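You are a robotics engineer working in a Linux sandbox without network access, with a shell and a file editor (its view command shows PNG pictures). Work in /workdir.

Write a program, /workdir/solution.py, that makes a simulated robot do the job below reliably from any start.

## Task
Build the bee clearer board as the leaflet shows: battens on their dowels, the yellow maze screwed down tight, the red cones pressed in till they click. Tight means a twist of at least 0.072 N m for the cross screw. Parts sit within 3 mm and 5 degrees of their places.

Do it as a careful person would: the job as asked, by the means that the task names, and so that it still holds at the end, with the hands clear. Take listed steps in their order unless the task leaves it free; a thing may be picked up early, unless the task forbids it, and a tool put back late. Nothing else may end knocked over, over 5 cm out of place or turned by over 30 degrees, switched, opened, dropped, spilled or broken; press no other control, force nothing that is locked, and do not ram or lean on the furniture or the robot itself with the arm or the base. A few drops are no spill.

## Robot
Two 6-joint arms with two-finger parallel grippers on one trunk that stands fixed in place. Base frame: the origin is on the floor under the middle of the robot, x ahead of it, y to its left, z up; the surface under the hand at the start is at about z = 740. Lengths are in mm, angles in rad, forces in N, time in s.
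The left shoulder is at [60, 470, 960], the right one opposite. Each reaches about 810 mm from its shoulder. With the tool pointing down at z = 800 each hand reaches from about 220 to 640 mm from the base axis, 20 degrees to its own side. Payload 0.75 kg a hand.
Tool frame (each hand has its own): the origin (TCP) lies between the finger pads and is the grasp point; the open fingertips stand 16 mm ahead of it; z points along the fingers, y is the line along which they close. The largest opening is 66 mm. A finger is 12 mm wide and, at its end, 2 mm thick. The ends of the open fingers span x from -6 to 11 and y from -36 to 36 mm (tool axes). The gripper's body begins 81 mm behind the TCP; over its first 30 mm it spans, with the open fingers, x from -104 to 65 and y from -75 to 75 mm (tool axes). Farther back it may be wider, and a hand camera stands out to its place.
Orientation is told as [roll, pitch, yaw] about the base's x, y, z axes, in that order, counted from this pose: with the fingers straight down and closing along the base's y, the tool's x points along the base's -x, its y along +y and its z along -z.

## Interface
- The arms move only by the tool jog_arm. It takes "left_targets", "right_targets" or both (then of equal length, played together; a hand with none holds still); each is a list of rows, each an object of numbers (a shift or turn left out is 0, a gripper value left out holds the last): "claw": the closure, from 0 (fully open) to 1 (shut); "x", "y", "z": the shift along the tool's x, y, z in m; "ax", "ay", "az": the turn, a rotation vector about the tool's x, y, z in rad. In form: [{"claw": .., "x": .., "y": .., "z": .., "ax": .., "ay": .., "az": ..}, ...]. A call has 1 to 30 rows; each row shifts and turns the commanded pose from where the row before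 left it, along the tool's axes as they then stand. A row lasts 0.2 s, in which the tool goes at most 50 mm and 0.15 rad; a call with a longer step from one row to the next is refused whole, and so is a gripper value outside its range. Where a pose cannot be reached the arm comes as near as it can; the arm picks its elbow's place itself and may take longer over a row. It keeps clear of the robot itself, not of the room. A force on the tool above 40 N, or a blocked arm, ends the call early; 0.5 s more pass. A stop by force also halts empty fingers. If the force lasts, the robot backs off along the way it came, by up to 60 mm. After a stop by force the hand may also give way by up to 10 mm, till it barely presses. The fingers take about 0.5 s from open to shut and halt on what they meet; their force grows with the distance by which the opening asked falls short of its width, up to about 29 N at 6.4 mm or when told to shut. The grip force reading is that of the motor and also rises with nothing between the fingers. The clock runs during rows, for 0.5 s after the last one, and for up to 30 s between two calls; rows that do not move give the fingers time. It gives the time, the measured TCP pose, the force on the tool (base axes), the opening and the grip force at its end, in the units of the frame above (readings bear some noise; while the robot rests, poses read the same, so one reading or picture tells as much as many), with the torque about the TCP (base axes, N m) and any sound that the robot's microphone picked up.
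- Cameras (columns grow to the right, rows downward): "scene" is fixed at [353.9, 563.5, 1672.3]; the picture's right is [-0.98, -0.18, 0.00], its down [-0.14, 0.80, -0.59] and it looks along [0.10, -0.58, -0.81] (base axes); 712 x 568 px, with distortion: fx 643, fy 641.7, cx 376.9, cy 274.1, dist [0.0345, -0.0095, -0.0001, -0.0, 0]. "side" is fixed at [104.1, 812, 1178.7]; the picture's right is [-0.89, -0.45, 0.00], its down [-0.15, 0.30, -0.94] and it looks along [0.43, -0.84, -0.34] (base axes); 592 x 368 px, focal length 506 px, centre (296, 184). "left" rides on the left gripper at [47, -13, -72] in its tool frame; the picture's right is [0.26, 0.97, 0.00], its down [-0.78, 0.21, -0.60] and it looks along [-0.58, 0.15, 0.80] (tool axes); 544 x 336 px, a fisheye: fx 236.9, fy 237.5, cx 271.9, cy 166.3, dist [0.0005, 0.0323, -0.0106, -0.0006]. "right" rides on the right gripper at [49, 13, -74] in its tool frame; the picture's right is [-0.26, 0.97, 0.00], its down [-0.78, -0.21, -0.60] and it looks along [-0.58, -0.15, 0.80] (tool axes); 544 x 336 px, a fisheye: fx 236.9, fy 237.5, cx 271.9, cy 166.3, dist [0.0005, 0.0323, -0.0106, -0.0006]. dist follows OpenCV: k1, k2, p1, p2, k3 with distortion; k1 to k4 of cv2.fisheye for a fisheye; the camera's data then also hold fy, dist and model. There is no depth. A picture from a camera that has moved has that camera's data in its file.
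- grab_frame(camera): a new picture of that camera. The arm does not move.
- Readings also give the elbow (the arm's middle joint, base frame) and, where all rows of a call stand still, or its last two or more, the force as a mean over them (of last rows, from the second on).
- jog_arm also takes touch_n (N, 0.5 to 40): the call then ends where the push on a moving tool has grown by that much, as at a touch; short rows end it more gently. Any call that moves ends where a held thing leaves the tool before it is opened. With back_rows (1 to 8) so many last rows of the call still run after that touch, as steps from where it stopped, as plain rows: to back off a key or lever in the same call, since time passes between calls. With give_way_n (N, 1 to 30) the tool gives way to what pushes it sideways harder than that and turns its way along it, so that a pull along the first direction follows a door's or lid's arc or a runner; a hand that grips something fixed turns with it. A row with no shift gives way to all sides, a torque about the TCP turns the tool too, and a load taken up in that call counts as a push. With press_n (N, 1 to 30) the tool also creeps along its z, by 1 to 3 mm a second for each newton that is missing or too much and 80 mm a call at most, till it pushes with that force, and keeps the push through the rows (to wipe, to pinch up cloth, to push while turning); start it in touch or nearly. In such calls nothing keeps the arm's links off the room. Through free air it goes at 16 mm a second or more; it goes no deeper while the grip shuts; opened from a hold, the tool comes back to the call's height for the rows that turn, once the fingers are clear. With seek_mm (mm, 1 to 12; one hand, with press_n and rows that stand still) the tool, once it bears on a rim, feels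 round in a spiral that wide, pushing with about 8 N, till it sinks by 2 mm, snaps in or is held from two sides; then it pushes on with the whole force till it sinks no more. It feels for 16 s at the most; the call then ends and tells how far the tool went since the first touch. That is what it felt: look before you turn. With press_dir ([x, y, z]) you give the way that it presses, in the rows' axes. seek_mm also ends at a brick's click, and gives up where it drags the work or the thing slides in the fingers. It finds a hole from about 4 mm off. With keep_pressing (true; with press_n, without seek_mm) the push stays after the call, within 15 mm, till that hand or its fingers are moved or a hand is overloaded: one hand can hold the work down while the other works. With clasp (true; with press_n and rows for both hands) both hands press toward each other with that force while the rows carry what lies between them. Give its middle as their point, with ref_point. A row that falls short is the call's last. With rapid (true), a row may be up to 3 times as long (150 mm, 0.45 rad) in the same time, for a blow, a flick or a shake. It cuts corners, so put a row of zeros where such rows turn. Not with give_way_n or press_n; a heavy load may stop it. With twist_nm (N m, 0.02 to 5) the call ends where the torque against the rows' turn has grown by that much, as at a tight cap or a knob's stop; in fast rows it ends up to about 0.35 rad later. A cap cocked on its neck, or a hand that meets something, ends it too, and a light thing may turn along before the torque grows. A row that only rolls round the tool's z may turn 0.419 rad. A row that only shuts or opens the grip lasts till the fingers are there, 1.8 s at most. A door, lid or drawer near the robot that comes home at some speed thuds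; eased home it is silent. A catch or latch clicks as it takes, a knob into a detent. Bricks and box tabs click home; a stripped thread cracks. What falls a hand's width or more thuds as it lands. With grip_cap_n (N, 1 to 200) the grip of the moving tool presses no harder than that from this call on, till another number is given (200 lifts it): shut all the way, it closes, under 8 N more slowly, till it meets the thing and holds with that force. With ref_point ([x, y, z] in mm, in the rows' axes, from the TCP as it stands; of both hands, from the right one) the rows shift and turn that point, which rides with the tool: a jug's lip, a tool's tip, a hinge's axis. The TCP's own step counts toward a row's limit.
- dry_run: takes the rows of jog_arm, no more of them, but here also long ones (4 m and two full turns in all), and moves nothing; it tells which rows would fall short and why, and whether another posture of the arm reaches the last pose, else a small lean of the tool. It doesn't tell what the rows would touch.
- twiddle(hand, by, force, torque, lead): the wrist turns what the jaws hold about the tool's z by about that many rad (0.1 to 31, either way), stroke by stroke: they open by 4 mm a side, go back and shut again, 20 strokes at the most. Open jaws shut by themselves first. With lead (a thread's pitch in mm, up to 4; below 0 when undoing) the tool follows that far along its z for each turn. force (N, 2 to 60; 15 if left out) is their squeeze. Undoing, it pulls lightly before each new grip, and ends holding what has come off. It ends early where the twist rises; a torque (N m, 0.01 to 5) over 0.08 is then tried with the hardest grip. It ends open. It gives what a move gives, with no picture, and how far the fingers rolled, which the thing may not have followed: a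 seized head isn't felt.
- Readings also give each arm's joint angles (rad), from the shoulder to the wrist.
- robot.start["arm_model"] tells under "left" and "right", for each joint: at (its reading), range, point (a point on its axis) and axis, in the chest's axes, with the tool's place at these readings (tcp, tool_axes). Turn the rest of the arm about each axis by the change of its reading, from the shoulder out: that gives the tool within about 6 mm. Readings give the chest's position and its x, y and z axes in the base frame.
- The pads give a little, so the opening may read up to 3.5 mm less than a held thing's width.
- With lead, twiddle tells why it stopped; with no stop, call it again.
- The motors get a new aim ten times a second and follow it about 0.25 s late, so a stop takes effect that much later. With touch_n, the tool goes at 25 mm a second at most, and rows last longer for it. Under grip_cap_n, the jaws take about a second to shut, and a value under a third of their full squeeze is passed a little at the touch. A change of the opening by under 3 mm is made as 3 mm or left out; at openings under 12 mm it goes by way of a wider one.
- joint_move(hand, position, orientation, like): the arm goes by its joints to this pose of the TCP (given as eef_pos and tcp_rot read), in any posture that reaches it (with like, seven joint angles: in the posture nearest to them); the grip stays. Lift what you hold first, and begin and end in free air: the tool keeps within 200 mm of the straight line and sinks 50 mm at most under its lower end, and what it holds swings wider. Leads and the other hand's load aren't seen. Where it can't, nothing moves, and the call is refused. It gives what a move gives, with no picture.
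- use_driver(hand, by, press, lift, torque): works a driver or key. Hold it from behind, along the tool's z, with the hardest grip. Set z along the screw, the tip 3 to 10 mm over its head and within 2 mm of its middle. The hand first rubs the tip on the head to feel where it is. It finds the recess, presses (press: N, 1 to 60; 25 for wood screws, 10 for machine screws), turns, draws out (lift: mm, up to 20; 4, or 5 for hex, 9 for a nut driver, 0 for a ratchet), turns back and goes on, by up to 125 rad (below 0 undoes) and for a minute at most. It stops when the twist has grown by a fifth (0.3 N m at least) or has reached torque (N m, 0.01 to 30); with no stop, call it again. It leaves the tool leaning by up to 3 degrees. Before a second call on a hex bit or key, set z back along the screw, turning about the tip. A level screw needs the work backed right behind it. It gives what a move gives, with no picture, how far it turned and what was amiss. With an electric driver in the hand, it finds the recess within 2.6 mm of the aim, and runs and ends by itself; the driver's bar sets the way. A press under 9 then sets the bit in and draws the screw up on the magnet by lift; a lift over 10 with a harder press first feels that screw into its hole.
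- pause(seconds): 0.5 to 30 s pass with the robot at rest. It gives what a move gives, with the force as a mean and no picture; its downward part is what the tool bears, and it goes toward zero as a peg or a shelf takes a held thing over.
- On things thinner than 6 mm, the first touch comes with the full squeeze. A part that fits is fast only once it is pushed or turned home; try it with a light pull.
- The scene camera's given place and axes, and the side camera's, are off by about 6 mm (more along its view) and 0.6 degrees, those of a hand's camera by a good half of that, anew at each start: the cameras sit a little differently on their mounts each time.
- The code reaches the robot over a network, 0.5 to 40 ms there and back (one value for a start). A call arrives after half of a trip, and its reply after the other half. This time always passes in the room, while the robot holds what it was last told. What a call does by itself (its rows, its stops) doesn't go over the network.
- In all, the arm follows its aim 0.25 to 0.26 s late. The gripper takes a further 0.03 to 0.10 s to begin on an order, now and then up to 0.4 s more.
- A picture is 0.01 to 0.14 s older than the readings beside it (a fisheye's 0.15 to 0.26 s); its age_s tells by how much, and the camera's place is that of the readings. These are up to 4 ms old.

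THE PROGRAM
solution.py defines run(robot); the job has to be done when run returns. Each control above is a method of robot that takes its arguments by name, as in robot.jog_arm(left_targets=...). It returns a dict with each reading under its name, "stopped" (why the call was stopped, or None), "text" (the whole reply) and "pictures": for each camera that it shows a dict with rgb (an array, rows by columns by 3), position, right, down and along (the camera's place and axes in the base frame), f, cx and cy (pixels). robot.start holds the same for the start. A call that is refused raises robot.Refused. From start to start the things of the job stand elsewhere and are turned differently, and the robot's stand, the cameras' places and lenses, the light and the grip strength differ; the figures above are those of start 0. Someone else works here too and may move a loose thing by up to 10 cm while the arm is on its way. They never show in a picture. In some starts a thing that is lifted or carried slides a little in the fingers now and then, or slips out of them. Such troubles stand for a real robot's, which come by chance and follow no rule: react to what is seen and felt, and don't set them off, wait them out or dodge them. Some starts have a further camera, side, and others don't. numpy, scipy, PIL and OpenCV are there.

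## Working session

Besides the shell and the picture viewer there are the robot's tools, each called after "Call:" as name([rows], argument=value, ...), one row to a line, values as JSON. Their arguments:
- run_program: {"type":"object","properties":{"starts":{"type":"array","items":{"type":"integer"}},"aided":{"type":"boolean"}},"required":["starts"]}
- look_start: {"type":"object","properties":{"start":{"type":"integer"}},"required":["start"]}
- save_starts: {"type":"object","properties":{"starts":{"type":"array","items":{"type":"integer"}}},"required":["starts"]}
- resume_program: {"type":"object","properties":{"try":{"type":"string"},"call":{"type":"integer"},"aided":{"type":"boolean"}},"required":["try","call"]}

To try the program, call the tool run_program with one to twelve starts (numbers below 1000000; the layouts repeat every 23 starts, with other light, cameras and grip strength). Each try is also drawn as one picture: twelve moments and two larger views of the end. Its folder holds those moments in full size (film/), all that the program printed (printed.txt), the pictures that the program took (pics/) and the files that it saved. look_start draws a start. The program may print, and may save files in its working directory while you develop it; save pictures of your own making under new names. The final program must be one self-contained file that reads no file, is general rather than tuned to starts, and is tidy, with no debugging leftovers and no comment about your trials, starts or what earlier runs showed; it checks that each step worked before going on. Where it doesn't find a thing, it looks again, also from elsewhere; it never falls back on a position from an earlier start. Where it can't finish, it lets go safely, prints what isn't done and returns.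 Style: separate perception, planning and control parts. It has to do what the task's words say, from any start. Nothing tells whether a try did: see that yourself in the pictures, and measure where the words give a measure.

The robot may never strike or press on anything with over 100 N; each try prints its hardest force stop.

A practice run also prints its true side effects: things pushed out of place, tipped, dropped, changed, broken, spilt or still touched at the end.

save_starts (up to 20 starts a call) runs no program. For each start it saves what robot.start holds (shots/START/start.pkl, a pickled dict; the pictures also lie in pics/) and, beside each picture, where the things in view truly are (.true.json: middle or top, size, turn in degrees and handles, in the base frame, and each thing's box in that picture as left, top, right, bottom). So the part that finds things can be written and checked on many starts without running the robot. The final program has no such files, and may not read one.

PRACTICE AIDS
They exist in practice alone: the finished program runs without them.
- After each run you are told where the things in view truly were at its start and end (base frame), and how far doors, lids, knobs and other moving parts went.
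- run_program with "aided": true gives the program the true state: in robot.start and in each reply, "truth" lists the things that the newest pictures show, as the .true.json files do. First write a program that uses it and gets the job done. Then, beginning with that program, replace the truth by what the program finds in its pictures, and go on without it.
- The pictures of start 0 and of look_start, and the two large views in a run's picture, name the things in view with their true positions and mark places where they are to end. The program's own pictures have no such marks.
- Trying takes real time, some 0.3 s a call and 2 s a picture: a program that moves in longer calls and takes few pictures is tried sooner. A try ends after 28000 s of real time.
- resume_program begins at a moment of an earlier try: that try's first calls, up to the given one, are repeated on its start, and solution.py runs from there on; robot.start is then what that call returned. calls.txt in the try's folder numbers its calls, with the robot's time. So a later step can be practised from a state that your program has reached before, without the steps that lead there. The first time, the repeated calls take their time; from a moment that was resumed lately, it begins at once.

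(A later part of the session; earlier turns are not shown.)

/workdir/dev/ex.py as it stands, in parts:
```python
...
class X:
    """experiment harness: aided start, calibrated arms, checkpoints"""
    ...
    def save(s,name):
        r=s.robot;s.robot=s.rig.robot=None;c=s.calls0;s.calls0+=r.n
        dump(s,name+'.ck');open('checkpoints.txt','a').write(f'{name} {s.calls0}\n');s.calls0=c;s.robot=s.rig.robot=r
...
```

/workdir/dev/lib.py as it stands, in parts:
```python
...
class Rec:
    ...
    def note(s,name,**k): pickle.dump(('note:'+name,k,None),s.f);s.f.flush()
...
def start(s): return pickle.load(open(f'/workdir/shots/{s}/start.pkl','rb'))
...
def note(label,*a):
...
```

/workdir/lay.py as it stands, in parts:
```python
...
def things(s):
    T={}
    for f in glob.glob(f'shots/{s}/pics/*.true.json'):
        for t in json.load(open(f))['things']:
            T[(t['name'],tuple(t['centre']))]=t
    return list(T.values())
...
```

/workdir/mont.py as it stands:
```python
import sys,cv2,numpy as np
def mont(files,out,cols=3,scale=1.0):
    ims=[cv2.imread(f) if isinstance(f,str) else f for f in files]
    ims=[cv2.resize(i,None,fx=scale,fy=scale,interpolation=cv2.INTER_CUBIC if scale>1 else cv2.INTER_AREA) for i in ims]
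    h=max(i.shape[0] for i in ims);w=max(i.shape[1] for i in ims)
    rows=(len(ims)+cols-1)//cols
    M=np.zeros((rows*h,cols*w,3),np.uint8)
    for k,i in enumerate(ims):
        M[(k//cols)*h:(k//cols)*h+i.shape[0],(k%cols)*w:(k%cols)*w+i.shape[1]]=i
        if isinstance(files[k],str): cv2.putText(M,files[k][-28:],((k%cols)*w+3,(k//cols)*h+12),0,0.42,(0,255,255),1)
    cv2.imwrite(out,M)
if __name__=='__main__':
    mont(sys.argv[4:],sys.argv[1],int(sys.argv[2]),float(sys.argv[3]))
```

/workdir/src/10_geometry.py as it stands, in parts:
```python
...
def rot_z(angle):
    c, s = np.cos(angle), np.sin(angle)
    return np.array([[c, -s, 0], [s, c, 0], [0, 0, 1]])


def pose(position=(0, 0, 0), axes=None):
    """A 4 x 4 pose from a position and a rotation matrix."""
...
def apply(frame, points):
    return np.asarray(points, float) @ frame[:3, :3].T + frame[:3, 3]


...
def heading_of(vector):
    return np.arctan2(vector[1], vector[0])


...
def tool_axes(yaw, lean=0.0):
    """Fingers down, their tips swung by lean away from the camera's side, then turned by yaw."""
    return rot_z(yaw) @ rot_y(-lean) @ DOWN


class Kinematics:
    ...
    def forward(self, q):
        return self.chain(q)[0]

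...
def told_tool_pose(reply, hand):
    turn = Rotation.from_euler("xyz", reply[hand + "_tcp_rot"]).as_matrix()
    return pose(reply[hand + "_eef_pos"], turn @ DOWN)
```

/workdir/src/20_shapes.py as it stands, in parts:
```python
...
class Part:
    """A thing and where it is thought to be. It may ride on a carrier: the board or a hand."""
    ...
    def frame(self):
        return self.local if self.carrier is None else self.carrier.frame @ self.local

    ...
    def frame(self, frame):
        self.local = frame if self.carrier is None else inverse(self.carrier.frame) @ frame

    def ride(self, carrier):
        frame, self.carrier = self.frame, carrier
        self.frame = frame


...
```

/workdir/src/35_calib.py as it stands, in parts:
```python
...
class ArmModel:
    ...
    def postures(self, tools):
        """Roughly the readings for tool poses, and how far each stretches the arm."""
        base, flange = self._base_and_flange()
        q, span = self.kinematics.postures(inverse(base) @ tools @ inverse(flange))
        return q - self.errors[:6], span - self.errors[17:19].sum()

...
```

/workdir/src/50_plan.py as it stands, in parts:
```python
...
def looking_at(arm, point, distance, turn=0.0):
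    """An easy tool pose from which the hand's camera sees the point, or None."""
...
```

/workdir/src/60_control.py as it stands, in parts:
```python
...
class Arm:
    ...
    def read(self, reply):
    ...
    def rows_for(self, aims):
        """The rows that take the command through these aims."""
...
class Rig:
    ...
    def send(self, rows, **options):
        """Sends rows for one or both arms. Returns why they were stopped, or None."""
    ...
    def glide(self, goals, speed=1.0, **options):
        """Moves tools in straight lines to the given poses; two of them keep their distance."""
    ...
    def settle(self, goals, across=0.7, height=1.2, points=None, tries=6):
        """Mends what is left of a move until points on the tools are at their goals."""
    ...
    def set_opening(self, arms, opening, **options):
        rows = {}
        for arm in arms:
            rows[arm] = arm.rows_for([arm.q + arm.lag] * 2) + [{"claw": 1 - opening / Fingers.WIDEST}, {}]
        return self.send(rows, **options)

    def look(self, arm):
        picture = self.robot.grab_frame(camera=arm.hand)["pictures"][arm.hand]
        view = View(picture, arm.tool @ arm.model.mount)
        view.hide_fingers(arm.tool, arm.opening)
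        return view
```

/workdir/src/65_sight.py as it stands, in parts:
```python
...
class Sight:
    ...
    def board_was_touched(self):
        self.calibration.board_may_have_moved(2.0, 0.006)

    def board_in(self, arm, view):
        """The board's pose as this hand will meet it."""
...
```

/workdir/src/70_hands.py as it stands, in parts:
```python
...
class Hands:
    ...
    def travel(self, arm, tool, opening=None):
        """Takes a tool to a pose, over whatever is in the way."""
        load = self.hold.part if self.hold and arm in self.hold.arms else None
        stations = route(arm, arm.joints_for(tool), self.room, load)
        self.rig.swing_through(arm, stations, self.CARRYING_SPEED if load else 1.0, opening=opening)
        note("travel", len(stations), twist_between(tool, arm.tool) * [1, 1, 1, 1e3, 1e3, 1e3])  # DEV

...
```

Call:
run_program(starts=[1,21,3,4,5,7,10,12,16,19,25,22], aided=true)

```text
start 1: the program ran to its end; ended at 58 s after 38 calls; force stops 0; side effects: none; picture: runs/024_start1/film.png
truly, at the start (base frame, mm): clearer board middle [529.0, -199.0, 753.0], turned -90.0 degrees; long batten middle [285.0, -198.0, 749.0], turned -89.0 degrees; short batten middle [518.0, 97.0, 749.0], turned -3.0 degrees; long batten middle [363.0, -132.0, 749.0], turned -92.0 degrees; short batten middle [394.0, 252.0, 749.0], turned 13.0 degrees; escape maze middle [490.0, -505.0, 745.0], turned 0.0 degrees; escape cone middle [407.0, 174.0, 752.0], turned -38.0 degrees; escape cone middle [284.0, 114.0, 752.0], turned 133.0 degrees; escape cone middle [288.0, -565.0, 752.0], turned -94.0 degrees; escape cone middle [355.0, -526.0, 752.0], turned -176.0 degrees; stubby screwdriver middle [492.0, -575.0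, 756.0], turned -4.0 degrees; leaflet middle [754.0, -163.0, 873.0], turned -89.0 degrees
truly, at the end (base frame, mm): clearer board middle [529.0, -199.0, 753.0], turned -90.0 degrees; long batten middle [285.0, -198.0, 749.0], turned -89.0 degrees; short batten middle [518.0, 97.0, 749.0], turned -3.0 degrees; long batten middle [363.0, -132.0, 749.0], turned -92.0 degrees; short batten middle [394.0, 252.0, 749.0], turned 13.0 degrees; escape maze middle [490.0, -505.0, 745.0], turned 0.0 degrees; escape cone middle [407.0, 174.0, 752.0], turned -38.0 degrees; escape cone middle [284.0, 114.0, 752.0], turned 133.0 degrees; escape cone middle [288.0, -565.0, 752.0], turned -94.0 degrees; escape cone middle [355.0, -526.0, 752.0], turned -176.0 degrees; wing nut middle [426.0, 585.0, 862.0], turned -30.0 degrees; scrap tray middle [495.0, 400.0, 751.0], turned -90.0 degrees; roof board middle [455.0, 635.0, 845.0], turned -30.0 degrees; nest board middle [455.0, 635.0, 829.0], turned -30.0 degrees; nest board middle [455.0, 635.0, 814.0], turned -30.0 degrees; moldy nest board middle [455.0, 635.0, 799.0], turned -30.0 degrees

start 21: the program ran to its end; ended at 56 s after 36 calls; force stops 0; side effects: none; picture: runs/024_start21/film.png
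truly, at the start (base frame, mm): clearer board middle [640.0, -91.0, 753.0], turned -91.0 degrees; long batten middle [393.0, -99.0, 749.0], turned -89.0 degrees; short batten middle [674.0, 237.0, 749.0], turned -18.0 degrees; long batten middle [475.0, -68.0, 749.0], turned -92.0 degrees; short batten middle [653.0, 331.0, 749.0], turned -6.0 degrees; escape maze middle [611.0, -412.0, 745.0], turned -10.0 degrees; escape cone middle [425.0, 392.0, 752.0], turned -170.0 degrees; escape cone middle [423.0, 292.0, 752.0], turned 132.0 degrees; escape cone middle [401.0, -450.0, 752.0], turned -94.0 degrees; escape cone middle [393.0, -519.0, 752.0], turned 151.0 degrees
truly, at the end (base frame, mm): clearer board middle [640.0, -91.0, 753.0], turned -91.0 degrees; long batten middle [393.0, -99.0, 749.0], turned -89.0 degrees; short batten middle [674.0, 237.0, 749.0], turned -18.0 degrees; long batten middle [475.0, -68.0, 749.0], turned -92.0 degrees; short batten middle [653.0, 331.0, 749.0], turned -6.0 degrees; escape maze middle [611.0, -412.0, 745.0], turned -10.0 degrees; escape cone middle [425.0, 392.0, 752.0], turned -170.0 degrees; escape cone middle [423.0, 292.0, 752.0], turned 132.0 degrees; escape cone middle [401.0, -450.0, 752.0], turned -94.0 degrees; escape cone middle [393.0, -519.0, 752.0], turned 151.0 degrees; stubby screwdriver middle [537.0, -501.0, 756.0], turned 16.0 degrees; wing nut middle [526.0, 685.0, 862.0], turned -30.0 degrees; scrap tray middle [595.0, 500.0, 751.0], turned -90.0 degrees; roof board middle [555.0, 735.0, 845.0], turned -30.0 degrees; nest board middle [555.0, 735.0, 829.0], turned -30.0 degrees; nest board middle [555.0, 735.0, 814.0], turned -30.0 degrees

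start 3: the program ran to its end; ended at 57 s after 38 calls; force stops 0; side effects: none; picture: runs/024_start3/film.png
truly, at the start (base frame, mm): clearer board middle [576.0, -89.0, 753.0], turned -98.0 degrees; long batten middle [343.0, -114.0, 749.0], turned -94.0 degrees; short batten middle [613.0, 277.0, 749.0], turned 179.0 degrees; long batten middle [401.0, -125.0, 749.0], turned -89.0 degrees; short batten middle [548.0, 225.0, 749.0], turned 2.0 degrees; escape maze middle [520.0, -426.0, 745.0], turned -15.0 degrees; escape cone middle [398.0, 328.0, 752.0], turned -56.0 degrees; escape cone middle [398.0, 236.0, 752.0], turned 88.0 degrees; escape cone middle [357.0, -493.0, 752.0], turned -130.0 degrees; escape cone middle [764.0, -463.0, 752.0], turned -170.0 degrees
truly, at the end (base frame, mm): clearer board middle [576.0, -89.0, 753.0], turned -98.0 degrees; long batten middle [343.0, -114.0, 749.0], turned -94.0 degrees; short batten middle [613.0, 277.0, 749.0], turned 179.0 degrees; long batten middle [401.0, -125.0, 749.0], turned -89.0 degrees; short batten middle [548.0, 225.0, 749.0], turned 2.0 degrees; escape maze middle [520.0, -426.0, 745.0], turned -15.0 degrees; escape cone middle [398.0, 328.0, 752.0], turned -56.0 degrees; escape cone middle [398.0, 236.0, 752.0], turned 88.0 degrees; escape cone middle [357.0, -493.0, 752.0], turned -130.0 degrees; escape cone middle [764.0, -463.0, 752.0], turned -170.0 degrees; wing nut middle [476.0, 635.0, 862.0], turned -30.0 degrees; scrap tray middle [545.0, 450.0, 751.0], turned -90.0 degrees; roof board middle [505.0, 685.0, 845.0], turned -30.0 degrees; stubby screwdriver middle [586.0, -550.0, 756.0], turned 32.0 degrees; nest board middle [505.0, 685.0, 829.0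], turned -30.0 degrees; nest board middle [505.0, 685.0, 814.0], turned -30.0 degrees

start 4: the program ran to its end; ended at 58 s after 38 calls; force stops 0; side effects: none; picture: runs/024_start4/film.png
truly, at the start (base frame, mm): clearer board middle [580.0, -128.0, 753.0], turned -97.0 degrees; long batten middle [339.0, -73.0, 749.0], turned -87.0 degrees; short batten middle [533.0, 211.0, 749.0], turned 16.0 degrees; long batten middle [411.0, -119.0, 749.0], turned -91.0 degrees; short batten middle [342.0, 356.0, 749.0], turned -91.0 degrees; escape maze middle [548.0, -462.0, 745.0], turned -3.0 degrees; escape cone middle [616.0, 329.0, 752.0], turned 141.0 degrees; escape cone middle [491.0, 317.0, 752.0], turned -115.0 degrees; escape cone middle [392.0, -426.0, 752.0], turned 5.0 degrees; escape cone middle [355.0, -545.0, 752.0], turned -149.0 degrees; cross screw middle [667.0, -458.0, 754.0], turned -90.0 degrees; cross screw middle [667.0, -502.0, 754.0], turned -90.0 degrees
truly, at the end (base frame, mm): clearer board middle [580.0, -128.0, 753.0], turned -97.0 degrees; long batten middle [339.0, -73.0, 749.0], turned -87.0 degrees; short batten middle [533.0, 211.0, 749.0], turned 16.0 degrees; long batten middle [411.0, -119.0, 749.0], turned -91.0 degrees; short batten middle [342.0, 356.0, 749.0], turned -91.0 degrees; escape maze middle [548.0, -462.0, 745.0], turned -3.0 degrees; escape cone middle [616.0, 329.0, 752.0], turned 141.0 degrees; escape cone middle [491.0, 317.0, 752.0], turned -115.0 degrees; escape cone middle [392.0, -426.0, 752.0], turned 5.0 degrees; escape cone middle [355.0, -545.0, 752.0], turned -149.0 degrees; cross screw middle [667.0, -458.0, 754.0], turned -90.0 degrees; cross screw middle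 [667.0, -502.0, 754.0], turned -90.0 degrees; wing nut middle [476.0, 635.0, 862.0], turned -30.0 degrees; scrap tray middle [545.0, 450.0, 751.0], turned -90.0 degrees; stubby screwdriver middle [565.0, -542.0, 756.0], turned -19.0 degrees; roof board middle [505.0, 685.0, 845.0], turned -30.0 degrees

start 5: the program ran to its end; ended at 57 s after 38 calls; force stops 0; side effects: none; picture: runs/024_start5/film.png
truly, at the start (base frame, mm): clearer board middle [528.0, -142.0, 753.0], turned -91.0 degrees; long batten middle [282.0, -163.0, 749.0], turned -91.0 degrees; short batten middle [445.0, 167.0, 749.0], turned 176.0 degrees; long batten middle [348.0, -227.0, 749.0], turned -89.0 degrees; short batten middle [674.0, 258.0, 749.0], turned -4.0 degrees; escape maze middle [475.0, -459.0, 745.0], turned 0.0 degrees; escape cone middle [316.0, 293.0, 752.0], turned 67.0 degrees; escape cone middle [392.0, 287.0, 752.0], turned -160.0 degrees; escape cone middle [310.0, -535.0, 752.0], turned 147.0 degrees; escape cone middle [683.0, -419.0, 752.0], turned 94.0 degrees; stubby screwdriver middle [495.0, -558.0, 756.0], turned 6.0 degrees; leaflet middle [805.0, -144.0, 873.0], turned -89.0 degrees
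truly, at the end (base frame, mm): clearer board middle [528.0, -142.0, 753.0], turned -91.0 degrees; long batten middle [282.0, -163.0, 749.0], turned -91.0 degrees; short batten middle [445.0, 167.0, 749.0], turned 176.0 degrees; long batten middle [348.0, -227.0, 749.0], turned -89.0 degrees; short batten middle [674.0, 258.0, 749.0], turned -4.0 degrees; escape maze middle [475.0, -459.0, 745.0], turned 0.0 degrees; escape cone middle [316.0, 293.0, 752.0], turned 67.0 degrees; escape cone middle [392.0, 287.0, 752.0], turned -160.0 degrees; escape cone middle [310.0, -535.0, 752.0], turned 147.0 degrees; escape cone middle [683.0, -419.0, 752.0], turned 94.0 degrees; scrap tray middle [495.0, 450.0, 751.0], turned -90.0 degrees; stubby screwdriver middle [495.0, -558.0, 756.0], turned 6.0 degrees

start 7: the program ran to its end; ended at 56 s after 36 calls; force stops 0; side effects: none; picture: runs/024_start7/film.png
truly, at the start (base frame, mm): clearer board middle [606.0, -136.0, 753.0], turned -93.0 degrees; long batten middle [330.0, -155.0, 749.0], turned -89.0 degrees; short batten middle [557.0, 170.0, 749.0], turned 0.0 degrees; long batten middle [411.0, -126.0, 749.0], turned -98.0 degrees; short batten middle [593.0, 234.0, 749.0], turned 11.0 degrees; escape maze middle [488.0, -468.0, 745.0], turned -17.0 degrees; escape cone middle [525.0, 324.0, 752.0], turned -15.0 degrees; escape cone middle [387.0, 300.0, 752.0], turned -170.0 degrees; escape cone middle [363.0, -470.0, 752.0], turned 119.0 degrees; escape cone middle [379.0, -594.0, 752.0], turned 52.0 degrees; stubby screwdriver middle [547.0, -559.0, 756.0], turned 6.0 degrees
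truly, at the end (base frame, mm): clearer board middle [606.0, -136.0, 753.0], turned -93.0 degrees; long batten middle [330.0, -155.0, 749.0], turned -89.0 degrees; short batten middle [557.0, 170.0, 749.0], turned 0.0 degrees; long batten middle [411.0, -126.0, 749.0], turned -98.0 degrees; short batten middle [593.0, 234.0, 749.0], turned 11.0 degrees; escape maze middle [488.0, -468.0, 745.0], turned -17.0 degrees; escape cone middle [525.0, 324.0, 752.0], turned -15.0 degrees; escape cone middle [387.0, 300.0, 752.0], turned -170.0 degrees; escape cone middle [363.0, -470.0, 752.0], turned 119.0 degrees; escape cone middle [379.0, -594.0, 752.0], turned 52.0 degrees; wing nut middle [476.0, 635.0, 862.0], turned -30.0 degrees; scrap tray middle [545.0, 450.0, 751.0], turned -90.0 degrees; stubby screwdriver middle [547.0, -559.0, 756.0], turned 6.0 degrees; roof board middle [505.0, 685.0, 845.0], turned -30.0 degrees; nest board middle [505.0, 685.0, 829.0], turned -30.0 degrees; nest block foot middle [505.0, 685.0, 804.0], turned -30.0 degrees

start 10: the program ran to its end; ended at 57 s after 38 calls; force stops 0; side effects: none; picture: runs/024_start10/film.png
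truly, at the start (base frame, mm): clearer board middle [528.0, -138.0, 753.0], turned -90.0 degrees; long batten middle [305.0, -205.0, 749.0], turned -91.0 degrees; short batten middle [510.0, 170.0, 749.0], turned -8.0 degrees; long batten middle [374.0, -87.0, 749.0], turned -90.0 degrees; short batten middle [492.0, 281.0, 749.0], turned -153.0 degrees; escape maze middle [695.0, -452.0, 745.0], turned -78.0 degrees; escape cone middle [339.0, 261.0, 752.0], turned -65.0 degrees; escape cone middle [314.0, 116.0, 752.0], turned 95.0 degrees; escape cone middle [291.0, -570.0, 752.0], turned 146.0 degrees; escape cone middle [390.0, -564.0, 752.0], turned -62.0 degrees; stubby screwdriver middle [467.0, -449.0, 756.0], turned 13.0 degrees
truly, at the end (base frame, mm): clearer board middle [528.0, -138.0, 753.0], turned -90.0 degrees; long batten middle [305.0, -205.0, 749.0], turned -91.0 degrees; short batten middle [510.0, 170.0, 749.0], turned -8.0 degrees; long batten middle [374.0, -87.0, 749.0], turned -90.0 degrees; short batten middle [492.0, 281.0, 749.0], turned -153.0 degrees; escape maze middle [695.0, -452.0, 745.0], turned -78.0 degrees; escape cone middle [339.0, 261.0, 752.0], turned -65.0 degrees; escape cone middle [314.0, 116.0, 752.0], turned 95.0 degrees; escape cone middle [291.0, -570.0, 752.0], turned 146.0 degrees; escape cone middle [390.0, -564.0, 752.0], turned -62.0 degrees; stubby screwdriver middle [467.0, -449.0, 756.0], turned 13.0 degrees; wing nut middle [426.0, 635.0, 862.0], turned -30.0 degrees; scrap tray middle [495.0, 450.0, 751.0], turned -90.0 degrees; roof board middle [455.0, 685.0, 845.0], turned -30.0 degrees; nest board middle [455.0, 685.0, 829.0], turned -30.0 degrees; nest board middle [455.0, 685.0, 814.0],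 turned -30.0 degrees

start 12: the program ran to its end; ended at 57 s after 38 calls; force stops 0; side effects: none; picture: runs/024_start12/film.png
truly, at the start (base frame, mm): clearer board middle [548.0, -142.0, 753.0], turned -93.0 degrees; long batten middle [345.0, -77.0, 749.0], turned -87.0 degrees; short batten middle [609.0, 326.0, 749.0], turned 6.0 degrees; long batten middle [400.0, -135.0, 749.0], turned -90.0 degrees; short batten middle [507.0, 151.0, 749.0], turned -179.0 degrees; escape maze middle [540.0, -455.0, 745.0], turned 0.0 degrees; escape cone middle [471.0, 258.0, 752.0], turned 78.0 degrees; escape cone middle [358.0, 387.0, 752.0], turned 170.0 degrees; escape cone middle [457.0, -557.0, 752.0], turned -79.0 degrees; escape cone middle [352.0, -490.0, 752.0], turned -88.0 degrees; stubby screwdriver middle [631.0, -558.0, 756.0], turned 11.0 degrees
truly, at the end (base frame, mm): clearer board middle [548.0, -142.0, 753.0], turned -93.0 degrees; long batten middle [345.0, -77.0, 749.0], turned -87.0 degrees; short batten middle [609.0, 326.0, 749.0], turned 6.0 degrees; long batten middle [400.0, -135.0, 749.0], turned -90.0 degrees; short batten middle [507.0, 151.0, 749.0], turned -179.0 degrees; escape maze middle [540.0, -455.0, 745.0], turned 0.0 degrees; escape cone middle [471.0, 258.0, 752.0], turned 78.0 degrees; escape cone middle [358.0, 387.0, 752.0], turned 170.0 degrees; escape cone middle [457.0, -557.0, 752.0], turned -79.0 degrees; escape cone middle [352.0, -490.0, 752.0], turned -88.0 degrees; wing nut middle [476.0, 635.0, 862.0], turned -30.0 degrees; scrap tray middle [545.0, 450.0, 751.0], turned -90.0 degrees; roof board middle [505.0, 685.0, 845.0], turned -30.0 degrees; nest board middle [505.0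, 685.0, 829.0], turned -30.0 degrees; nest board middle [505.0, 685.0, 814.0], turned -30.0 degrees; moldy nest board middle [505.0, 685.0, 799.0], turned -30.0 degrees

start 16: the program ran to its end; ended at 58 s after 38 calls; force stops 0; side effects: none; picture: runs/024_start16/film.png
truly, at the start (base frame, mm): clearer board middle [539.0, -126.0, 753.0], turned -93.0 degrees; long batten middle [283.0, -146.0, 749.0], turned -91.0 degrees; short batten middle [545.0, 182.0, 749.0], turned 3.0 degrees; long batten middle [351.0, -60.0, 749.0], turned -91.0 degrees; short batten middle [526.0, 242.0, 749.0], turned -1.0 degrees; escape maze middle [749.0, -455.0, 745.0], turned -82.0 degrees; escape cone middle [544.0, 311.0, 752.0], turned -76.0 degrees; escape cone middle [319.0, 365.0, 752.0], turned 102.0 degrees; escape cone middle [521.0, -567.0, 752.0], turned -126.0 degrees; escape cone middle [295.0, -551.0, 752.0], turned -122.0 degrees; stubby screwdriver middle [477.0, -459.0, 756.0], turned -24.0 degrees; leaflet middle [796.0, -105.0, 873.0], turned -86.0 degrees
truly, at the end (base frame, mm): clearer board middle [539.0, -126.0, 753.0], turned -93.0 degrees; long batten middle [283.0, -146.0, 749.0], turned -91.0 degrees; short batten middle [545.0, 182.0, 749.0], turned 3.0 degrees; long batten middle [351.0, -60.0, 749.0], turned -91.0 degrees; short batten middle [526.0, 242.0, 749.0], turned -1.0 degrees; escape maze middle [749.0, -455.0, 745.0], turned -82.0 degrees; escape cone middle [544.0, 311.0, 752.0], turned -76.0 degrees; escape cone middle [319.0, 365.0, 752.0], turned 102.0 degrees; escape cone middle [521.0, -567.0, 752.0], turned -126.0 degrees; escape cone middle [295.0, -551.0, 752.0], turned -122.0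 degrees; stubby screwdriver middle [477.0, -459.0, 756.0], turned -24.0 degrees; wing nut middle [426.0, 635.0, 862.0], turned -30.0 degrees; scrap tray middle [495.0, 450.0, 751.0], turned -90.0 degrees; roof board middle [455.0, 685.0, 845.0], turned -30.0 degrees; nest board middle [455.0, 685.0, 829.0], turned -30.0 degrees; nest board middle [455.0, 685.0, 814.0], turned -30.0 degrees

start 19: the program ran to its end; ended at 56 s after 38 calls; force stops 0; side effects: none; picture: runs/024_start19/film.png
truly, at the start (base frame, mm): clearer board middle [557.0, -132.0, 753.0], turned -96.0 degrees; long batten middle [333.0, -101.0, 749.0], turned -88.0 degrees; short batten middle [566.0, 177.0, 749.0], turned -5.0 degrees; long batten middle [383.0, -176.0, 749.0], turned -89.0 degrees; short batten middle [706.0, 252.0, 749.0], turned -168.0 degrees; escape maze middle [544.0, -447.0, 745.0], turned -178.0 degrees; escape cone middle [396.0, 320.0, 752.0], turned 156.0 degrees; escape cone middle [356.0, 204.0, 752.0], turned -42.0 degrees; escape cone middle [546.0, -586.0, 752.0], turned 139.0 degrees; escape cone middle [371.0, -556.0, 752.0], turned -160.0 degrees; stubby screwdriver middle [517.0, -531.0, 756.0], turned 0.0 degrees
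truly, at the end (base frame, mm): clearer board middle [557.0, -132.0, 753.0], turned -96.0 degrees; long batten middle [333.0, -101.0, 749.0], turned -88.0 degrees; short batten middle [566.0, 177.0, 749.0], turned -5.0 degrees; long batten middle [383.0, -176.0, 749.0], turned -89.0 degrees; short batten middle [706.0, 252.0, 749.0], turned -168.0 degrees; escape maze middle [544.0, -447.0, 745.0], turned -178.0 degrees; escape cone middle [396.0, 320.0, 752.0], turned 156.0 degrees; escape cone middle [356.0, 204.0, 752.0], turned -42.0 degrees; escape cone middle [546.0, -586.0, 752.0], turned 139.0 degrees; escape cone middle [371.0, -556.0, 752.0], turned -160.0 degrees; cross screw middle [667.0, -458.0, 754.0], turned -90.0 degrees; wing nut middle [476.0, 635.0, 862.0], turned -30.0 degrees; stubby screwdriver middle [517.0, -531.0, 756.0], turned 0.0 degrees; scrap tray middle [545.0, 450.0, 751.0], turned -90.0 degrees; roof board middle [505.0, 685.0, 845.0], turned -30.0 degrees; nest board middle [505.0, 685.0, 829.0], turned -30.0 degrees

start 25: the program ran to its end; ended at 56 s after 36 calls; force stops 0; side effects: none; picture: runs/024_start25/film.png
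truly, at the start (base frame, mm): clearer board middle [643.0, -78.0, 753.0], turned -95.0 degrees; long batten middle [411.0, -155.0, 749.0], turned -90.0 degrees; short batten middle [592.0, 222.0, 749.0], turned 0.0 degrees; long batten middle [470.0, -93.0, 749.0], turned -93.0 degrees; short batten middle [584.0, 285.0, 749.0], turned 165.0 degrees; escape maze middle [581.0, -430.0, 745.0], turned -11.0 degrees; escape cone middle [625.0, 386.0, 752.0], turned -9.0 degrees; escape cone middle [406.0, 224.0, 752.0], turned -110.0 degrees; escape cone middle [447.0, -448.0, 752.0], turned 152.0 degrees; escape cone middle [419.0, -530.0, 752.0], turned 67.0 degrees
truly, at the end (base frame, mm): clearer board middle [643.0, -78.0, 753.0], turned -95.0 degrees; long batten middle [411.0, -155.0, 749.0], turned -90.0 degrees; short batten middle [592.0, 222.0, 749.0], turned 0.0 degrees; long batten middle [470.0, -93.0, 749.0], turned -93.0 degrees; short batten middle [584.0, 285.0, 749.0], turned 165.0 degrees; escape maze middle [581.0, -430.0, 745.0], turned -11.0 degrees; escape cone middle [625.0, 386.0, 752.0], turned -9.0 degrees; escape cone middle [406.0, 224.0, 752.0], turned -110.0 degrees; escape cone middle [447.0, -448.0, 752.0], turned 152.0 degrees; escape cone middle [419.0, -530.0, 752.0], turned 67.0 degrees; stubby screwdriver middle [553.0, -515.0, 756.0], turned -2.0 degrees; scrap tray middle [595.0, 500.0, 751.0], turned -90.0 degrees; roof board middle [555.0, 735.0, 845.0], turned -30.0 degrees; nest block foot middle [555.0, 735.0, 804.0], turned -30.0 degrees

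start 22: the program ran to its end; ended at 58 s after 38 calls; force stops 0; side effects: none; picture: runs/024_start22/film.png
truly, at the start (base frame, mm): clearer board middle [571.0, -150.0, 753.0], turned -89.0 degrees; long batten middle [360.0, -133.0, 749.0], turned -91.0 degrees; short batten middle [654.0, 334.0, 749.0], turned -167.0 degrees; long batten middle [416.0, -82.0, 749.0], turned -93.0 degrees; short batten middle [704.0, 208.0, 749.0], turned -22.0 degrees; escape maze middle [536.0, -474.0, 745.0], turned 9.0 degrees; escape cone middle [360.0, 281.0, 752.0], turned 153.0 degrees; escape cone middle [455.0, 251.0, 752.0], turned 107.0 degrees; escape cone middle [432.0, -588.0, 752.0], turned 143.0 degrees; escape cone middle [346.0, -512.0, 752.0], turned 168.0 degrees; stubby screwdriver middle [601.0, -550.0, 756.0], turned 0.0 degrees
truly, at the end (base frame, mm): clearer board middle [571.0, -150.0, 753.0], turned -89.0 degrees; long batten middle [360.0, -133.0, 749.0], turned -91.0 degrees; short batten middle [654.0, 334.0, 749.0], turned -167.0 degrees; long batten middle [416.0, -82.0, 749.0], turned -93.0 degrees; short batten middle [704.0, 208.0, 749.0], turned -22.0 degrees; escape maze middle [536.0, -474.0, 745.0], turned 9.0 degrees; escape cone middle [360.0, 281.0, 752.0], turned 153.0 degrees; escape cone middle [455.0, 251.0, 752.0], turned 107.0 degrees; escape cone middle [432.0, -588.0, 752.0], turned 143.0 degrees; escape cone middle [346.0, -512.0, 752.0], turned 168.0 degrees; cross screw middle [667.0, -502.0, 754.0], turned -90.0 degrees; wing nut middle [476.0, 635.0, 862.0], turned -30.0 degrees; scrap tray middle [545.0, 450.0, 751.0], turned -90.0 degrees; roof board middle [505.0, 685.0, 845.0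], turned -30.0 degrees; nest board middle [505.0, 685.0, 829.0], turned -30.0 degrees; nest board middle [505.0, 685.0, 814.0], turned -30.0 degrees
```

```bash
cd /workdir && for d in runs/024_*; do echo -n "$d $(grep grip $d/log.txt) | "; grep board $d/log.txt | awk '{printf "%s ",$4}'; echo; done; python mont.py v/a.png 4 0.7 runs/024_start16/v/*.jpg
```

```text
runs/024_start1 [37] grip 21.60 20.40 | 1.00 0.99 1.00 1.00 1.00 1.00 1.00 1.00 1.00 1.00 1.00 1.00 1.00 1.00 1.00 1.00 
runs/024_start10 [37] grip 20.00 19.60 | 0.97 1.00 0.98 1.00 0.92 0.95 1.00 1.00 1.00 1.00 1.00 1.00 1.00 1.00 1.00 1.00 
runs/024_start12 [37] grip 26.10 25.30 | 0.97 0.99 1.00 1.00 0.99 0.97 1.00 1.00 1.00 1.00 1.00 0.99 1.00 0.99 1.00 1.00 
runs/024_start16 [37] grip 25.60 23.20 | 0.99 1.00 1.00 1.00 0.99 1.00 1.00 1.00 0.97 0.95 0.91 0.97 0.99 0.91 0.98 0.83 
runs/024_start19 [37] grip 22.50 24.50 | 0.98 0.98 0.97 1.00 0.95 0.92 1.00 1.00 1.00 0.96 0.93 0.98 0.99 0.89 1.00 0.88 
runs/024_start21 [35] grip 25.90 25.60 | 0.68 0.99 1.00 1.00 0.65 0.96 1.00 1.00 0.99 0.99 0.98 1.00 0.98 1.00 1.00 
runs/024_start22 [37] grip 22.50 22.50 | 1.00 0.99 1.00 1.00 0.98 0.99 0.98 1.00 1.00 1.00 1.00 0.99 1.00 1.00 1.00 1.00 
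runs/024_start25 [35] grip 25.40 26.10 | 0.99 0.99 1.00 1.00 0.99 0.93 1.00 1.00 1.00 1.00 0.98 1.00 1.00 1.00 1.00 0.96 
runs/024_start3 [37] grip 17.60 17.60 | 0.97 0.98 1.00 1.00 0.97 0.98 1.00 1.00 1.00 1.00 1.00 1.00 1.00 1.00 1.00 1.00 1.00 1.00 
runs/024_start4 [37] grip 23.10 26.10 | 1.00 1.00 0.99 1.00 0.99 0.98 1.00 0.99 1.00 1.00 1.00 0.99 1.00 1.00 1.00 1.00 
runs/024_start5 [37] grip 25.80 25.30 | 1.00 0.99 1.00 1.00 1.00 0.99 1.00 1.00 0.99 1.00 0.94 0.99 1.00 0.95 1.00 0.97 
runs/024_start7 [35] grip 25.50 23.00 | 0.99 0.99 0.97 0.99 0.98 0.98 1.00 0.96 1.00 0.94 0.95 0.96 0.93 0.95 0.83 
```

View /workdir/v/a.png

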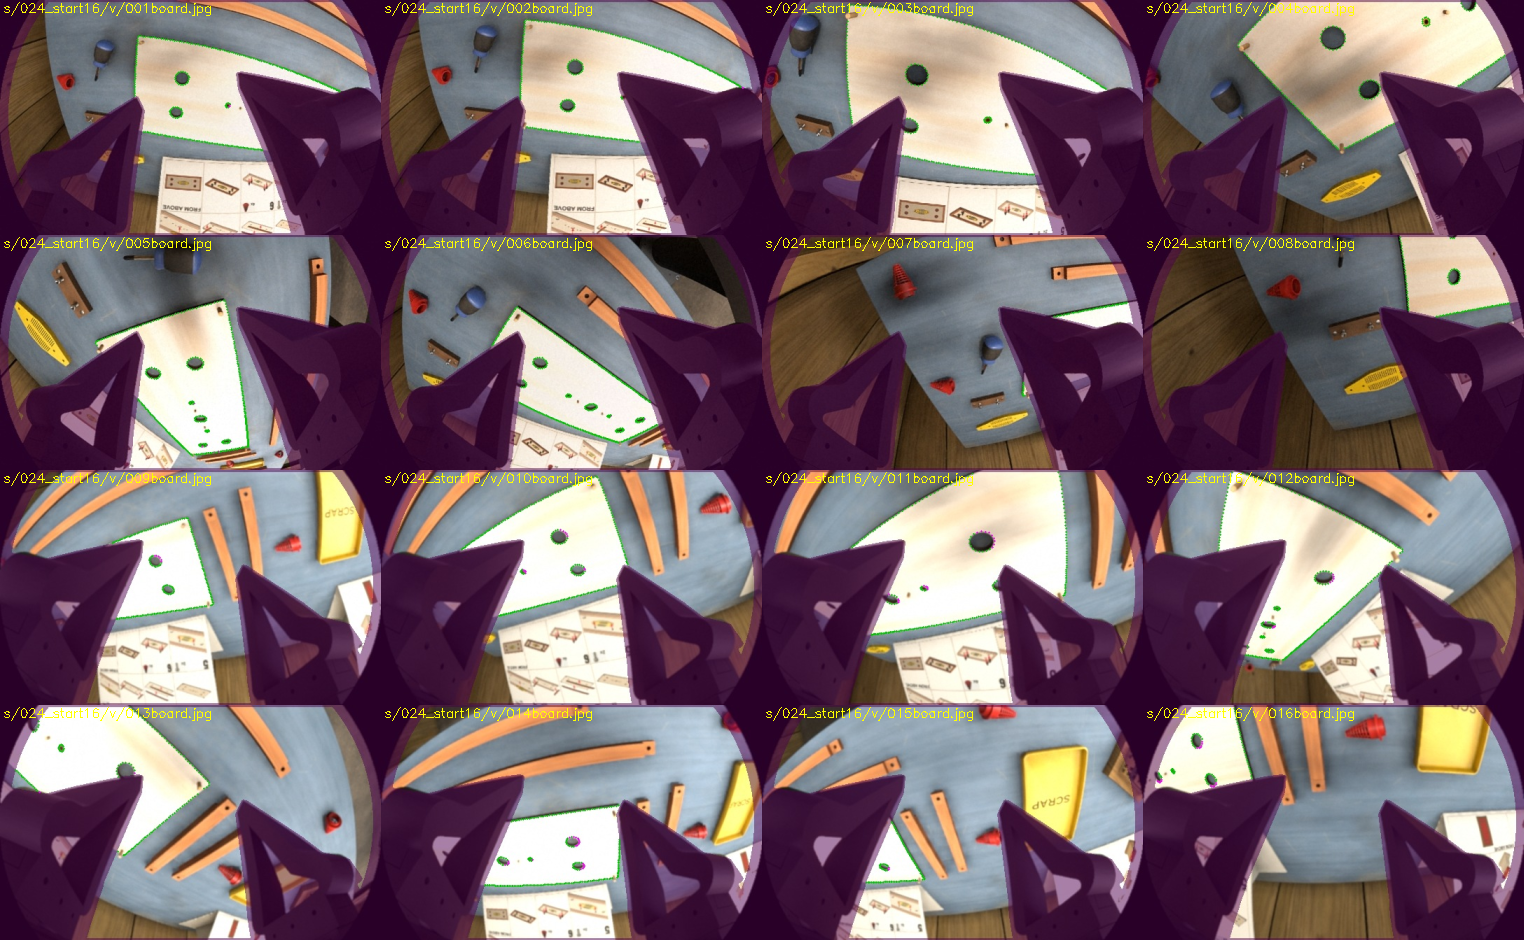

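```bash
cd /workdir
cut -c1-170 runs/012_start0/log.txt | grep -v "board\|maze"; tail -4 runs/015_start0/calls.txt | cut -c1-200
```

```text
[171] screw 0.90 25 [  0.43   0.49   0.07  42.02 -29.62  -0.06]
[171] tip [ 4.95  0.13 30.89] [-0.16 -0.02 -0.99]
[176] settle 3 [ 0.2 -0.2  0. ] h 3.3 peck [-0.6 -1.5 -2.7] [-0.7 -0.9  0.3] [-0. 12.  0. -2.  1. -1.]
[187] settle 7 [-0.3  0.1  0. ] h 3.6 peck [ 0.6 -0.5 -1. ] [-1.1 -0.7  0.6] [ 1. 10.  0. -9. -4.  0.]
[191] settle 1 [-0.1 -0.4  0. ] h 3.1 peck [ 0.1 -1.4 -1. ] [-2.7 -1.1  2. ] [-0.  9. -0. -5.  0.  2.]
[197] settle 3 [-0.1 -0.1  0. ] h 4.3 peck [-0.8 -0.5 -2.6] [-1.9 -1.5  0.9] [ 0. 16. -3.  0.  3.  0.]
[202] screw 0.92 25 [-0.01 -0.05 -0.    3.39 -6.54 -0.  ]
[202] tip [ 4.86  0.09 30.91] [-0.16 -0.02 -0.99]
[207] settle 3 [-0.2  0.2  0. ] h 2.8 peck [ 0.1 -0.4 -1.4] [-0.7 -1.4  1.8] [ 0.  9. -0. -4. -2.  1.]
[211] settle 1 [ 0.2 -0.1  0. ] h 3.4 peck [ 0.5 -0.7 -1.5] [-0.9 -1.2  2. ] [-0. 10.  0. -4. -3.  0.]
[215] settle 1 [0.4 0.1 0. ] h 3.1 peck [ 0.8 -0.4 -1.7] [0.  0.1 2.1] [-0. 10. -0. -4. -4. -0.]
[220] settle 2 [0.1 0.3 0. ] h 2.5 peck [-0.4 -0.5 -1.8] [-0.7 -0.2  1.8] [ 0.  9.  0. -3.  0.  1.]
[224] screw 0.92 25 [ 0.03 -0.09  0.    3.06  2.13  0.  ]
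[224] tip [ 4.88  0.05 30.9 ] [-0.16 -0.02 -0.99]
[236] settle 9 [-0.7 -0.4  0. ] h 2.6 peck [ 1.8  0.4 -0.3] [-2.1 -2.1  1.8] [ 0.  7.  0.  5. -2. -1.]
[249] settle 9 [-0.2  0.4  0. ] h 4.4 peck [-0.8 -0.9 -2.8] [-1.3 -0.9  1.5] [-0. 15.  0. -4. -1.  1.]
[263] settle 9 [-0.5  0.9  0. ] h 0.7 peck [-0.3 -0.7 -2.1] [-1.2 -1.4  0.5] [-0.  6.  1. -5.  3.  0.]
[265] down [ 0.66  0.04 -4.07] [ 0.5 -0.7  0.7]
[266] down [ 0.42 -0.28 -7.54] [0.6 0.1 1.9]
511 605.5 s jog_arm
512 607.0 s jog_arm
513 608.4 s jog_arm
514 608.4 s grab_frame
```

```bash
cd /workdir && cat > solution.py <<'E'
import sys;sys.path.insert(0,'/workdir/dev')
from ex import *
class Fake:
    def __init__(s,robot,st): s.__dict__.update(r=robot,start=st,Refused=robot.Refused)
    def __getattr__(s,n): return getattr(s.r,n)
def run(robot):
    r0=robot.start;p=np.array(r0['right_eef_pos'])+(0,0,60)
    r=robot.joint_move(hand='right',position=list(map(float,p)),orientation=r0['right_tcp_rot'])
    st=dict(start(0));st['truth']=[dict(name='clearer board',centre=[463,-136,753],yaw=-92)]
    x=X(Fake(robot,st));rig=x.rig;a=x.R;H=x.hands
    for b in (x.L,x.R): b.read(r);b.aim=b.q.copy()
    a.aim=a.kinematics.postures(told_tool_pose({'right_eef_pos':p,'right_tcp_rot':r0['right_tcp_rot']},'right'))[0]
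    rig.set_opening([a],30)
    maze=Part(MAZE,x.board.frame.copy());maze.ride(x.board);maze.seat=pose();x.room.things.append(maze);x.maze=maze;B=x.board.frame
    for (px,py,d,turn) in ((150,0,290,0),(120,30,190,0),(200,-20,200,-0.7),(240,70,220,1.2),(70,0,170,0),(70,0,150,0.6)):
        H.travel(a,looking_at(a,apply(B,(-px,py,0)),d,turn));x.sight.board_in(a,rig.look(a))
    x.save('cal')
E
```

```text
(no output)
```

Call:
resume_program(try="runs/015_start0", call=513, aided=true)

```text
start 0: the program crashed; ended at 625 s after 10 calls; force stops 0; side effects: none; picture: runs/025_start0/film.png
truly, at the start (base frame, mm): clearer board middle [553.0, -135.0, 753.0], turned -91.0 degrees; long batten middle [347.0, -143.0, 749.0], turned -86.0 degrees; short batten middle [579.0, 189.0, 749.0], turned -12.0 degrees; long batten middle [403.0, -122.0, 749.0], turned -91.0 degrees; short batten middle [654.0, 297.0, 749.0], turned -173.0 degrees; escape maze middle [557.0, -446.0, 745.0], turned -1.0 degrees; escape cone middle [334.0, 197.0, 752.0], turned 156.0 degrees; escape cone middle [451.0, 293.0, 752.0], turned 133.0 degrees; escape cone middle [408.0, -451.0, 752.0], turned -42.0 degrees; escape cone middle [350.0, -530.0, 752.0], turned -74.0 degrees; stubby screwdriver middle [524.0, -548.0, 756.0], turned 31.0 degrees
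truly, at the end (base frame, mm): clearer board middle [462.0, -137.0, 753.0], turned -92.0 degrees; long batten middle [323.0, -143.0, 749.0], turned -92.0 degrees; short batten middle [579.0, 189.0, 749.0], turned -12.0 degrees; long batten middle [344.0, -121.0, 749.0], turned -92.0 degrees; short batten middle [654.0, 297.0, 749.0], turned -173.0 degrees; escape maze middle [462.0, -137.0, 754.0], turned 87.0 degrees; escape cone middle [334.0, 197.0, 752.0], turned 156.0 degrees; escape cone middle [451.0, 293.0, 752.0], turned 133.0 degrees; escape cone middle [408.0, -451.0, 752.0], turned -42.0 degrees; escape cone middle [350.0, -530.0, 752.0], turned -74.0 degrees; cross screw middle [667.0, -502.0, 754.0], turned -90.0 degrees; stubby screwdriver middle [524.0, -548.0, 756.0], turned 31.0 degrees; wing nut middle [476.0, 635.0, 862.0], turned -30.0 degrees; roof board middle [505.0, 685.0, 845.0], turned -30.0 degrees; nest board middle [505.0, 685.0, 829.0], turned -30.0 degrees; nest board middle [505.0, 685.0, 814.0], turned -30.0 degrees
Traceback (most recent call last):
  File "solution.py", line 16, in run
    H.travel(a,looking_at(a,apply(B,(-px,py,0)),d,turn));x.sight.board_in(a,rig.look(a))
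                                                         ~~~~~~~~~~~~~~~~^^^^^^^^^^^^^^^
  File "/workdir/src/65_sight.py", line 30, in board_in
    raise Mishap("the board is not seen where it was")
lib.Mishap: the board is not seen where it was
```

```bash
cd /workdir && cat runs/025*/log.txt runs/025*/checkpoints.txt; tail -2 runs/025*/calls.txt
```

```text
[2] travel 1 (-1.6 -0.9 -5.8 -10.4 17.6 1.6)
[3] board #1 0.99 169 w0.98 (0.1 0.1 0.1 0.4 -0.3 -1.1)
[4] travel 1 (-0.8 -1.0 -3.0 -7.0 9.4 -2.4)
[5] board #2 0.97 181 w0.91 (0.1 0.0 -0.0 0.3 0.2 -0.1)
[6] travel 1 (-2.7 -0.2 -2.1 0.9 3.8 0.1)
[7] board #3 0.92 157 w0.90 (-0.1 0.1 0.3 1.1 1.2 -0.1)
[8] travel 1 (3.0 0.6 3.5 3.0 -12.6 -4.2)
[9] board #4 0.59 105 w0.51 (1.5 -1.6 1.3 1.9 1.8 -7.0)
[9] board #5 0.59 104 w0.50 (1.5 -1.6 1.3 1.9 1.2 -7.3)
522 624.5 s jog_arm
523 624.5 s grab_framecat: 'runs/025*/checkpoints.txt': No such file or directory
```

```bash
cd /workdir && python mont.py v/a.png 2 1 runs/025*/v/003* runs/025*/v/004*
```

```text
(no output)
```

View /workdir/v/a.png

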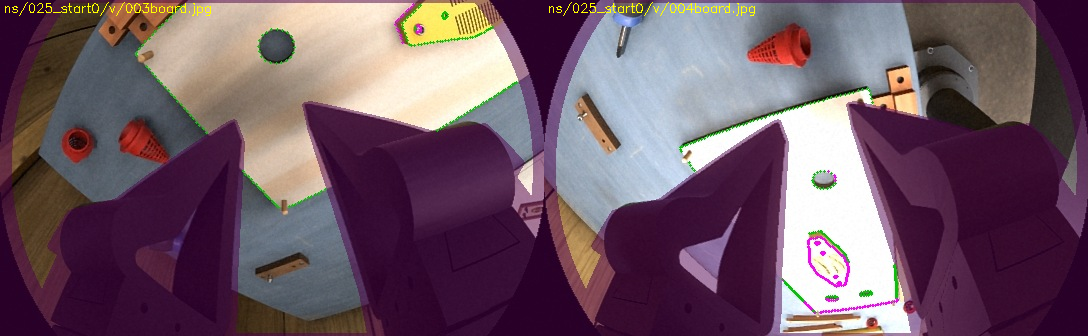

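```bash
cd /workdir && python - <<'E'
s=open('solution.py').read()
s=s.replace("rig.set_opening([a],30)","rig.set_opening([a],66)").replace("(240,70,220,1.2),","")
s+='''    trial(x)
def trial(x):
    rig=x.rig;a=x.R;H=x.hands;E=2.0
    az=heading_of(apply(x.board.frame,(-70,0,0))-a.shoulder);B=x.board.frame
    def G(h,yaw): return pose(apply(B,(-70,0,26+h)),tool_axes(yaw))@pose((-E,0,0))
    def yaw():
        r=x.robot.grab_frame(camera='right');return [t['yaw'] for t in r.get('truth',[]) if t['name']=='cross screw' and t['centre'][0]<600]
    def turn(by,n,rows=1,**k):
        c=a.kinematics.forward(a.aim)@pose((E,0,0));T=[]
        for i in range(n):
            rig.send({a:a.rows_for([a.kinematics.postures(c@pose(axes=rot_z(by*(i+(j+1)/rows)/n))@pose((-E,0,0)))[0] for j in range(rows)])},**k);T.append(rig.reply['right_ft_torque'][2])
        return np.mean(T)*1e3
    def go(h,y,opening=18):
        nonlocal B
        rig.set_opening([a],30);rig.glide({a:G(12,y)});x.sight.board_was_touched();v=rig.look(a);B=x.sight.board_in(a,v);Y=yaw()
        rig.set_opening([a],opening);rig.glide({a:G(h+3,y)});rig.settle({a:G(h+3,y)},0.6,1);rig.glide({a:G(h,y)},free=False);rig.settle({a:G(h,y)},0.7,0.7,tries=3);return Y
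    H.travel(a,G(30,az))
    def loosen():
        Y=go(0.5,az-0.7);note('yaw',Y);rig.set_opening([a],0,grip_cap_n=200);t=turn(-1.2,2);
    def test(cap,by=1.2,n=6,reps=2,**k):
        for _ in range(reps):
            Y=go(0.5,az+0.5);rig.set_opening([a],0,grip_cap_n=cap);f=rig.reply['right_gripper_force'];t=turn(by,n,**k);note('test',cap,n,'yaw before',Y,'grip',f,a.opening,'T',t)
    loosen();loosen();test(12);test(12,reps=1);test(12,n=1,rows=3);test(20);test(20,n=1,rows=3);test(200);test(200,n=1,rows=3)
    note('yaw',go(0.5,az+0.5));note('free',turn(1.2,12));x.save('end')
'''
open('solution.py','w').write(s)
E
```

```text
(no output)
```

Call:
resume_program(try="runs/015_start0", call=513, aided=true)

```text
start 0: the program crashed; ended at 623 s after 10 calls; force stops 0; side effects: none; picture: runs/026_start0/film.png
truly, at the start (base frame, mm): clearer board middle [553.0, -135.0, 753.0], turned -91.0 degrees; long batten middle [347.0, -143.0, 749.0], turned -86.0 degrees; short batten middle [579.0, 189.0, 749.0], turned -12.0 degrees; long batten middle [403.0, -122.0, 749.0], turned -91.0 degrees; short batten middle [654.0, 297.0, 749.0], turned -173.0 degrees; escape maze middle [557.0, -446.0, 745.0], turned -1.0 degrees; escape cone middle [334.0, 197.0, 752.0], turned 156.0 degrees; escape cone middle [451.0, 293.0, 752.0], turned 133.0 degrees; escape cone middle [408.0, -451.0, 752.0], turned -42.0 degrees; escape cone middle [350.0, -530.0, 752.0], turned -74.0 degrees; stubby screwdriver middle [524.0, -548.0, 756.0], turned 31.0 degrees
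truly, at the end (base frame, mm): clearer board middle [462.0, -137.0, 753.0], turned -92.0 degrees; long batten middle [323.0, -143.0, 749.0], turned -92.0 degrees; short batten middle [579.0, 189.0, 749.0], turned -12.0 degrees; long batten middle [344.0, -121.0, 749.0], turned -92.0 degrees; short batten middle [654.0, 297.0, 749.0], turned -173.0 degrees; escape maze middle [462.0, -137.0, 754.0], turned 87.0 degrees; escape cone middle [334.0, 197.0, 752.0], turned 156.0 degrees; escape cone middle [451.0, 293.0, 752.0], turned 133.0 degrees; escape cone middle [408.0, -451.0, 752.0], turned -42.0 degrees; escape cone middle [350.0, -530.0, 752.0], turned -74.0 degrees; cross screw middle [459.0, -207.0, 753.0], turned -74.0 degrees; cross screw middle [667.0, -502.0, 754.0], turned -90.0 degrees; roof board middle [505.0, 685.0, 845.0], turned -30.0 degrees; nest board middle [505.0, 685.0, 829.0], turned -30.0 degrees; nest board middle [505.0, 685.0, 814.0], turned -30.0 degrees; scrap tray middle [545.0, 450.0, 751.0], turned -90.0 degrees
Traceback (most recent call last):
  File "solution.py", line 16, in run
    H.travel(a,looking_at(a,apply(B,(-px,py,0)),d,turn));x.sight.board_in(a,rig.look(a))
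    ~~~~~~~~^^^^^^^^^^^^^^^^^^^^^^^^^^^^^^^^^^^^^^^^^^^^
  File "/workdir/src/70_hands.py", line 52, in travel
    stations = route(arm, arm.joints_for(tool), self.room, load)
                          ~~~~~~~~~~~~~~^^^^^^
  File "/workdir/src/60_control.py", line 96, in joints_for
    q = self.model.joints_for(tool)
  File "/workdir/src/35_calib.py", line 57, in joints_for
    q = self.postures(tool)[0]
        ~~~~~~~~~~~~~^^^^^^
  File "/workdir/src/35_calib.py", line 43, in postures
    q, span = self.kinematics.postures(inverse(base) @ tools @ inverse(flange))
                                       ~~~~~~~~~~~~~~^~~~~~~
ValueError: matmul: Input operand 1 does not have enough dimensions (has 0, gufunc core with signature (n?,k),(k,m?)->(n?,m?) requires 1)
```

```bash
cd /workdir && grep -v "travel\|board" runs/026*/log.txt; grep board runs/026*/log.txt | awk '{printf "%s ",$4}'; cat runs/026*/checkpoints.txt; tail -1 runs/026*/calls.txt
```

```text
0.99 0.95 0.93 0.92 523 623.1 s grab_framecat: 'runs/026*/checkpoints.txt': No such file or directory
```

```bash
cd /workdir && sed -i 's/,(70,0,150,0.6))/)/; s/(70,0,170,0))/(70,0,170,0),)/' solution.py && grep -n "for (px" solution.py
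```

```text
15:    for (px,py,d,turn) in ((150,0,290,0),(120,30,190,0),(200,-20,200,-0.7),(70,0,170,0),):
```

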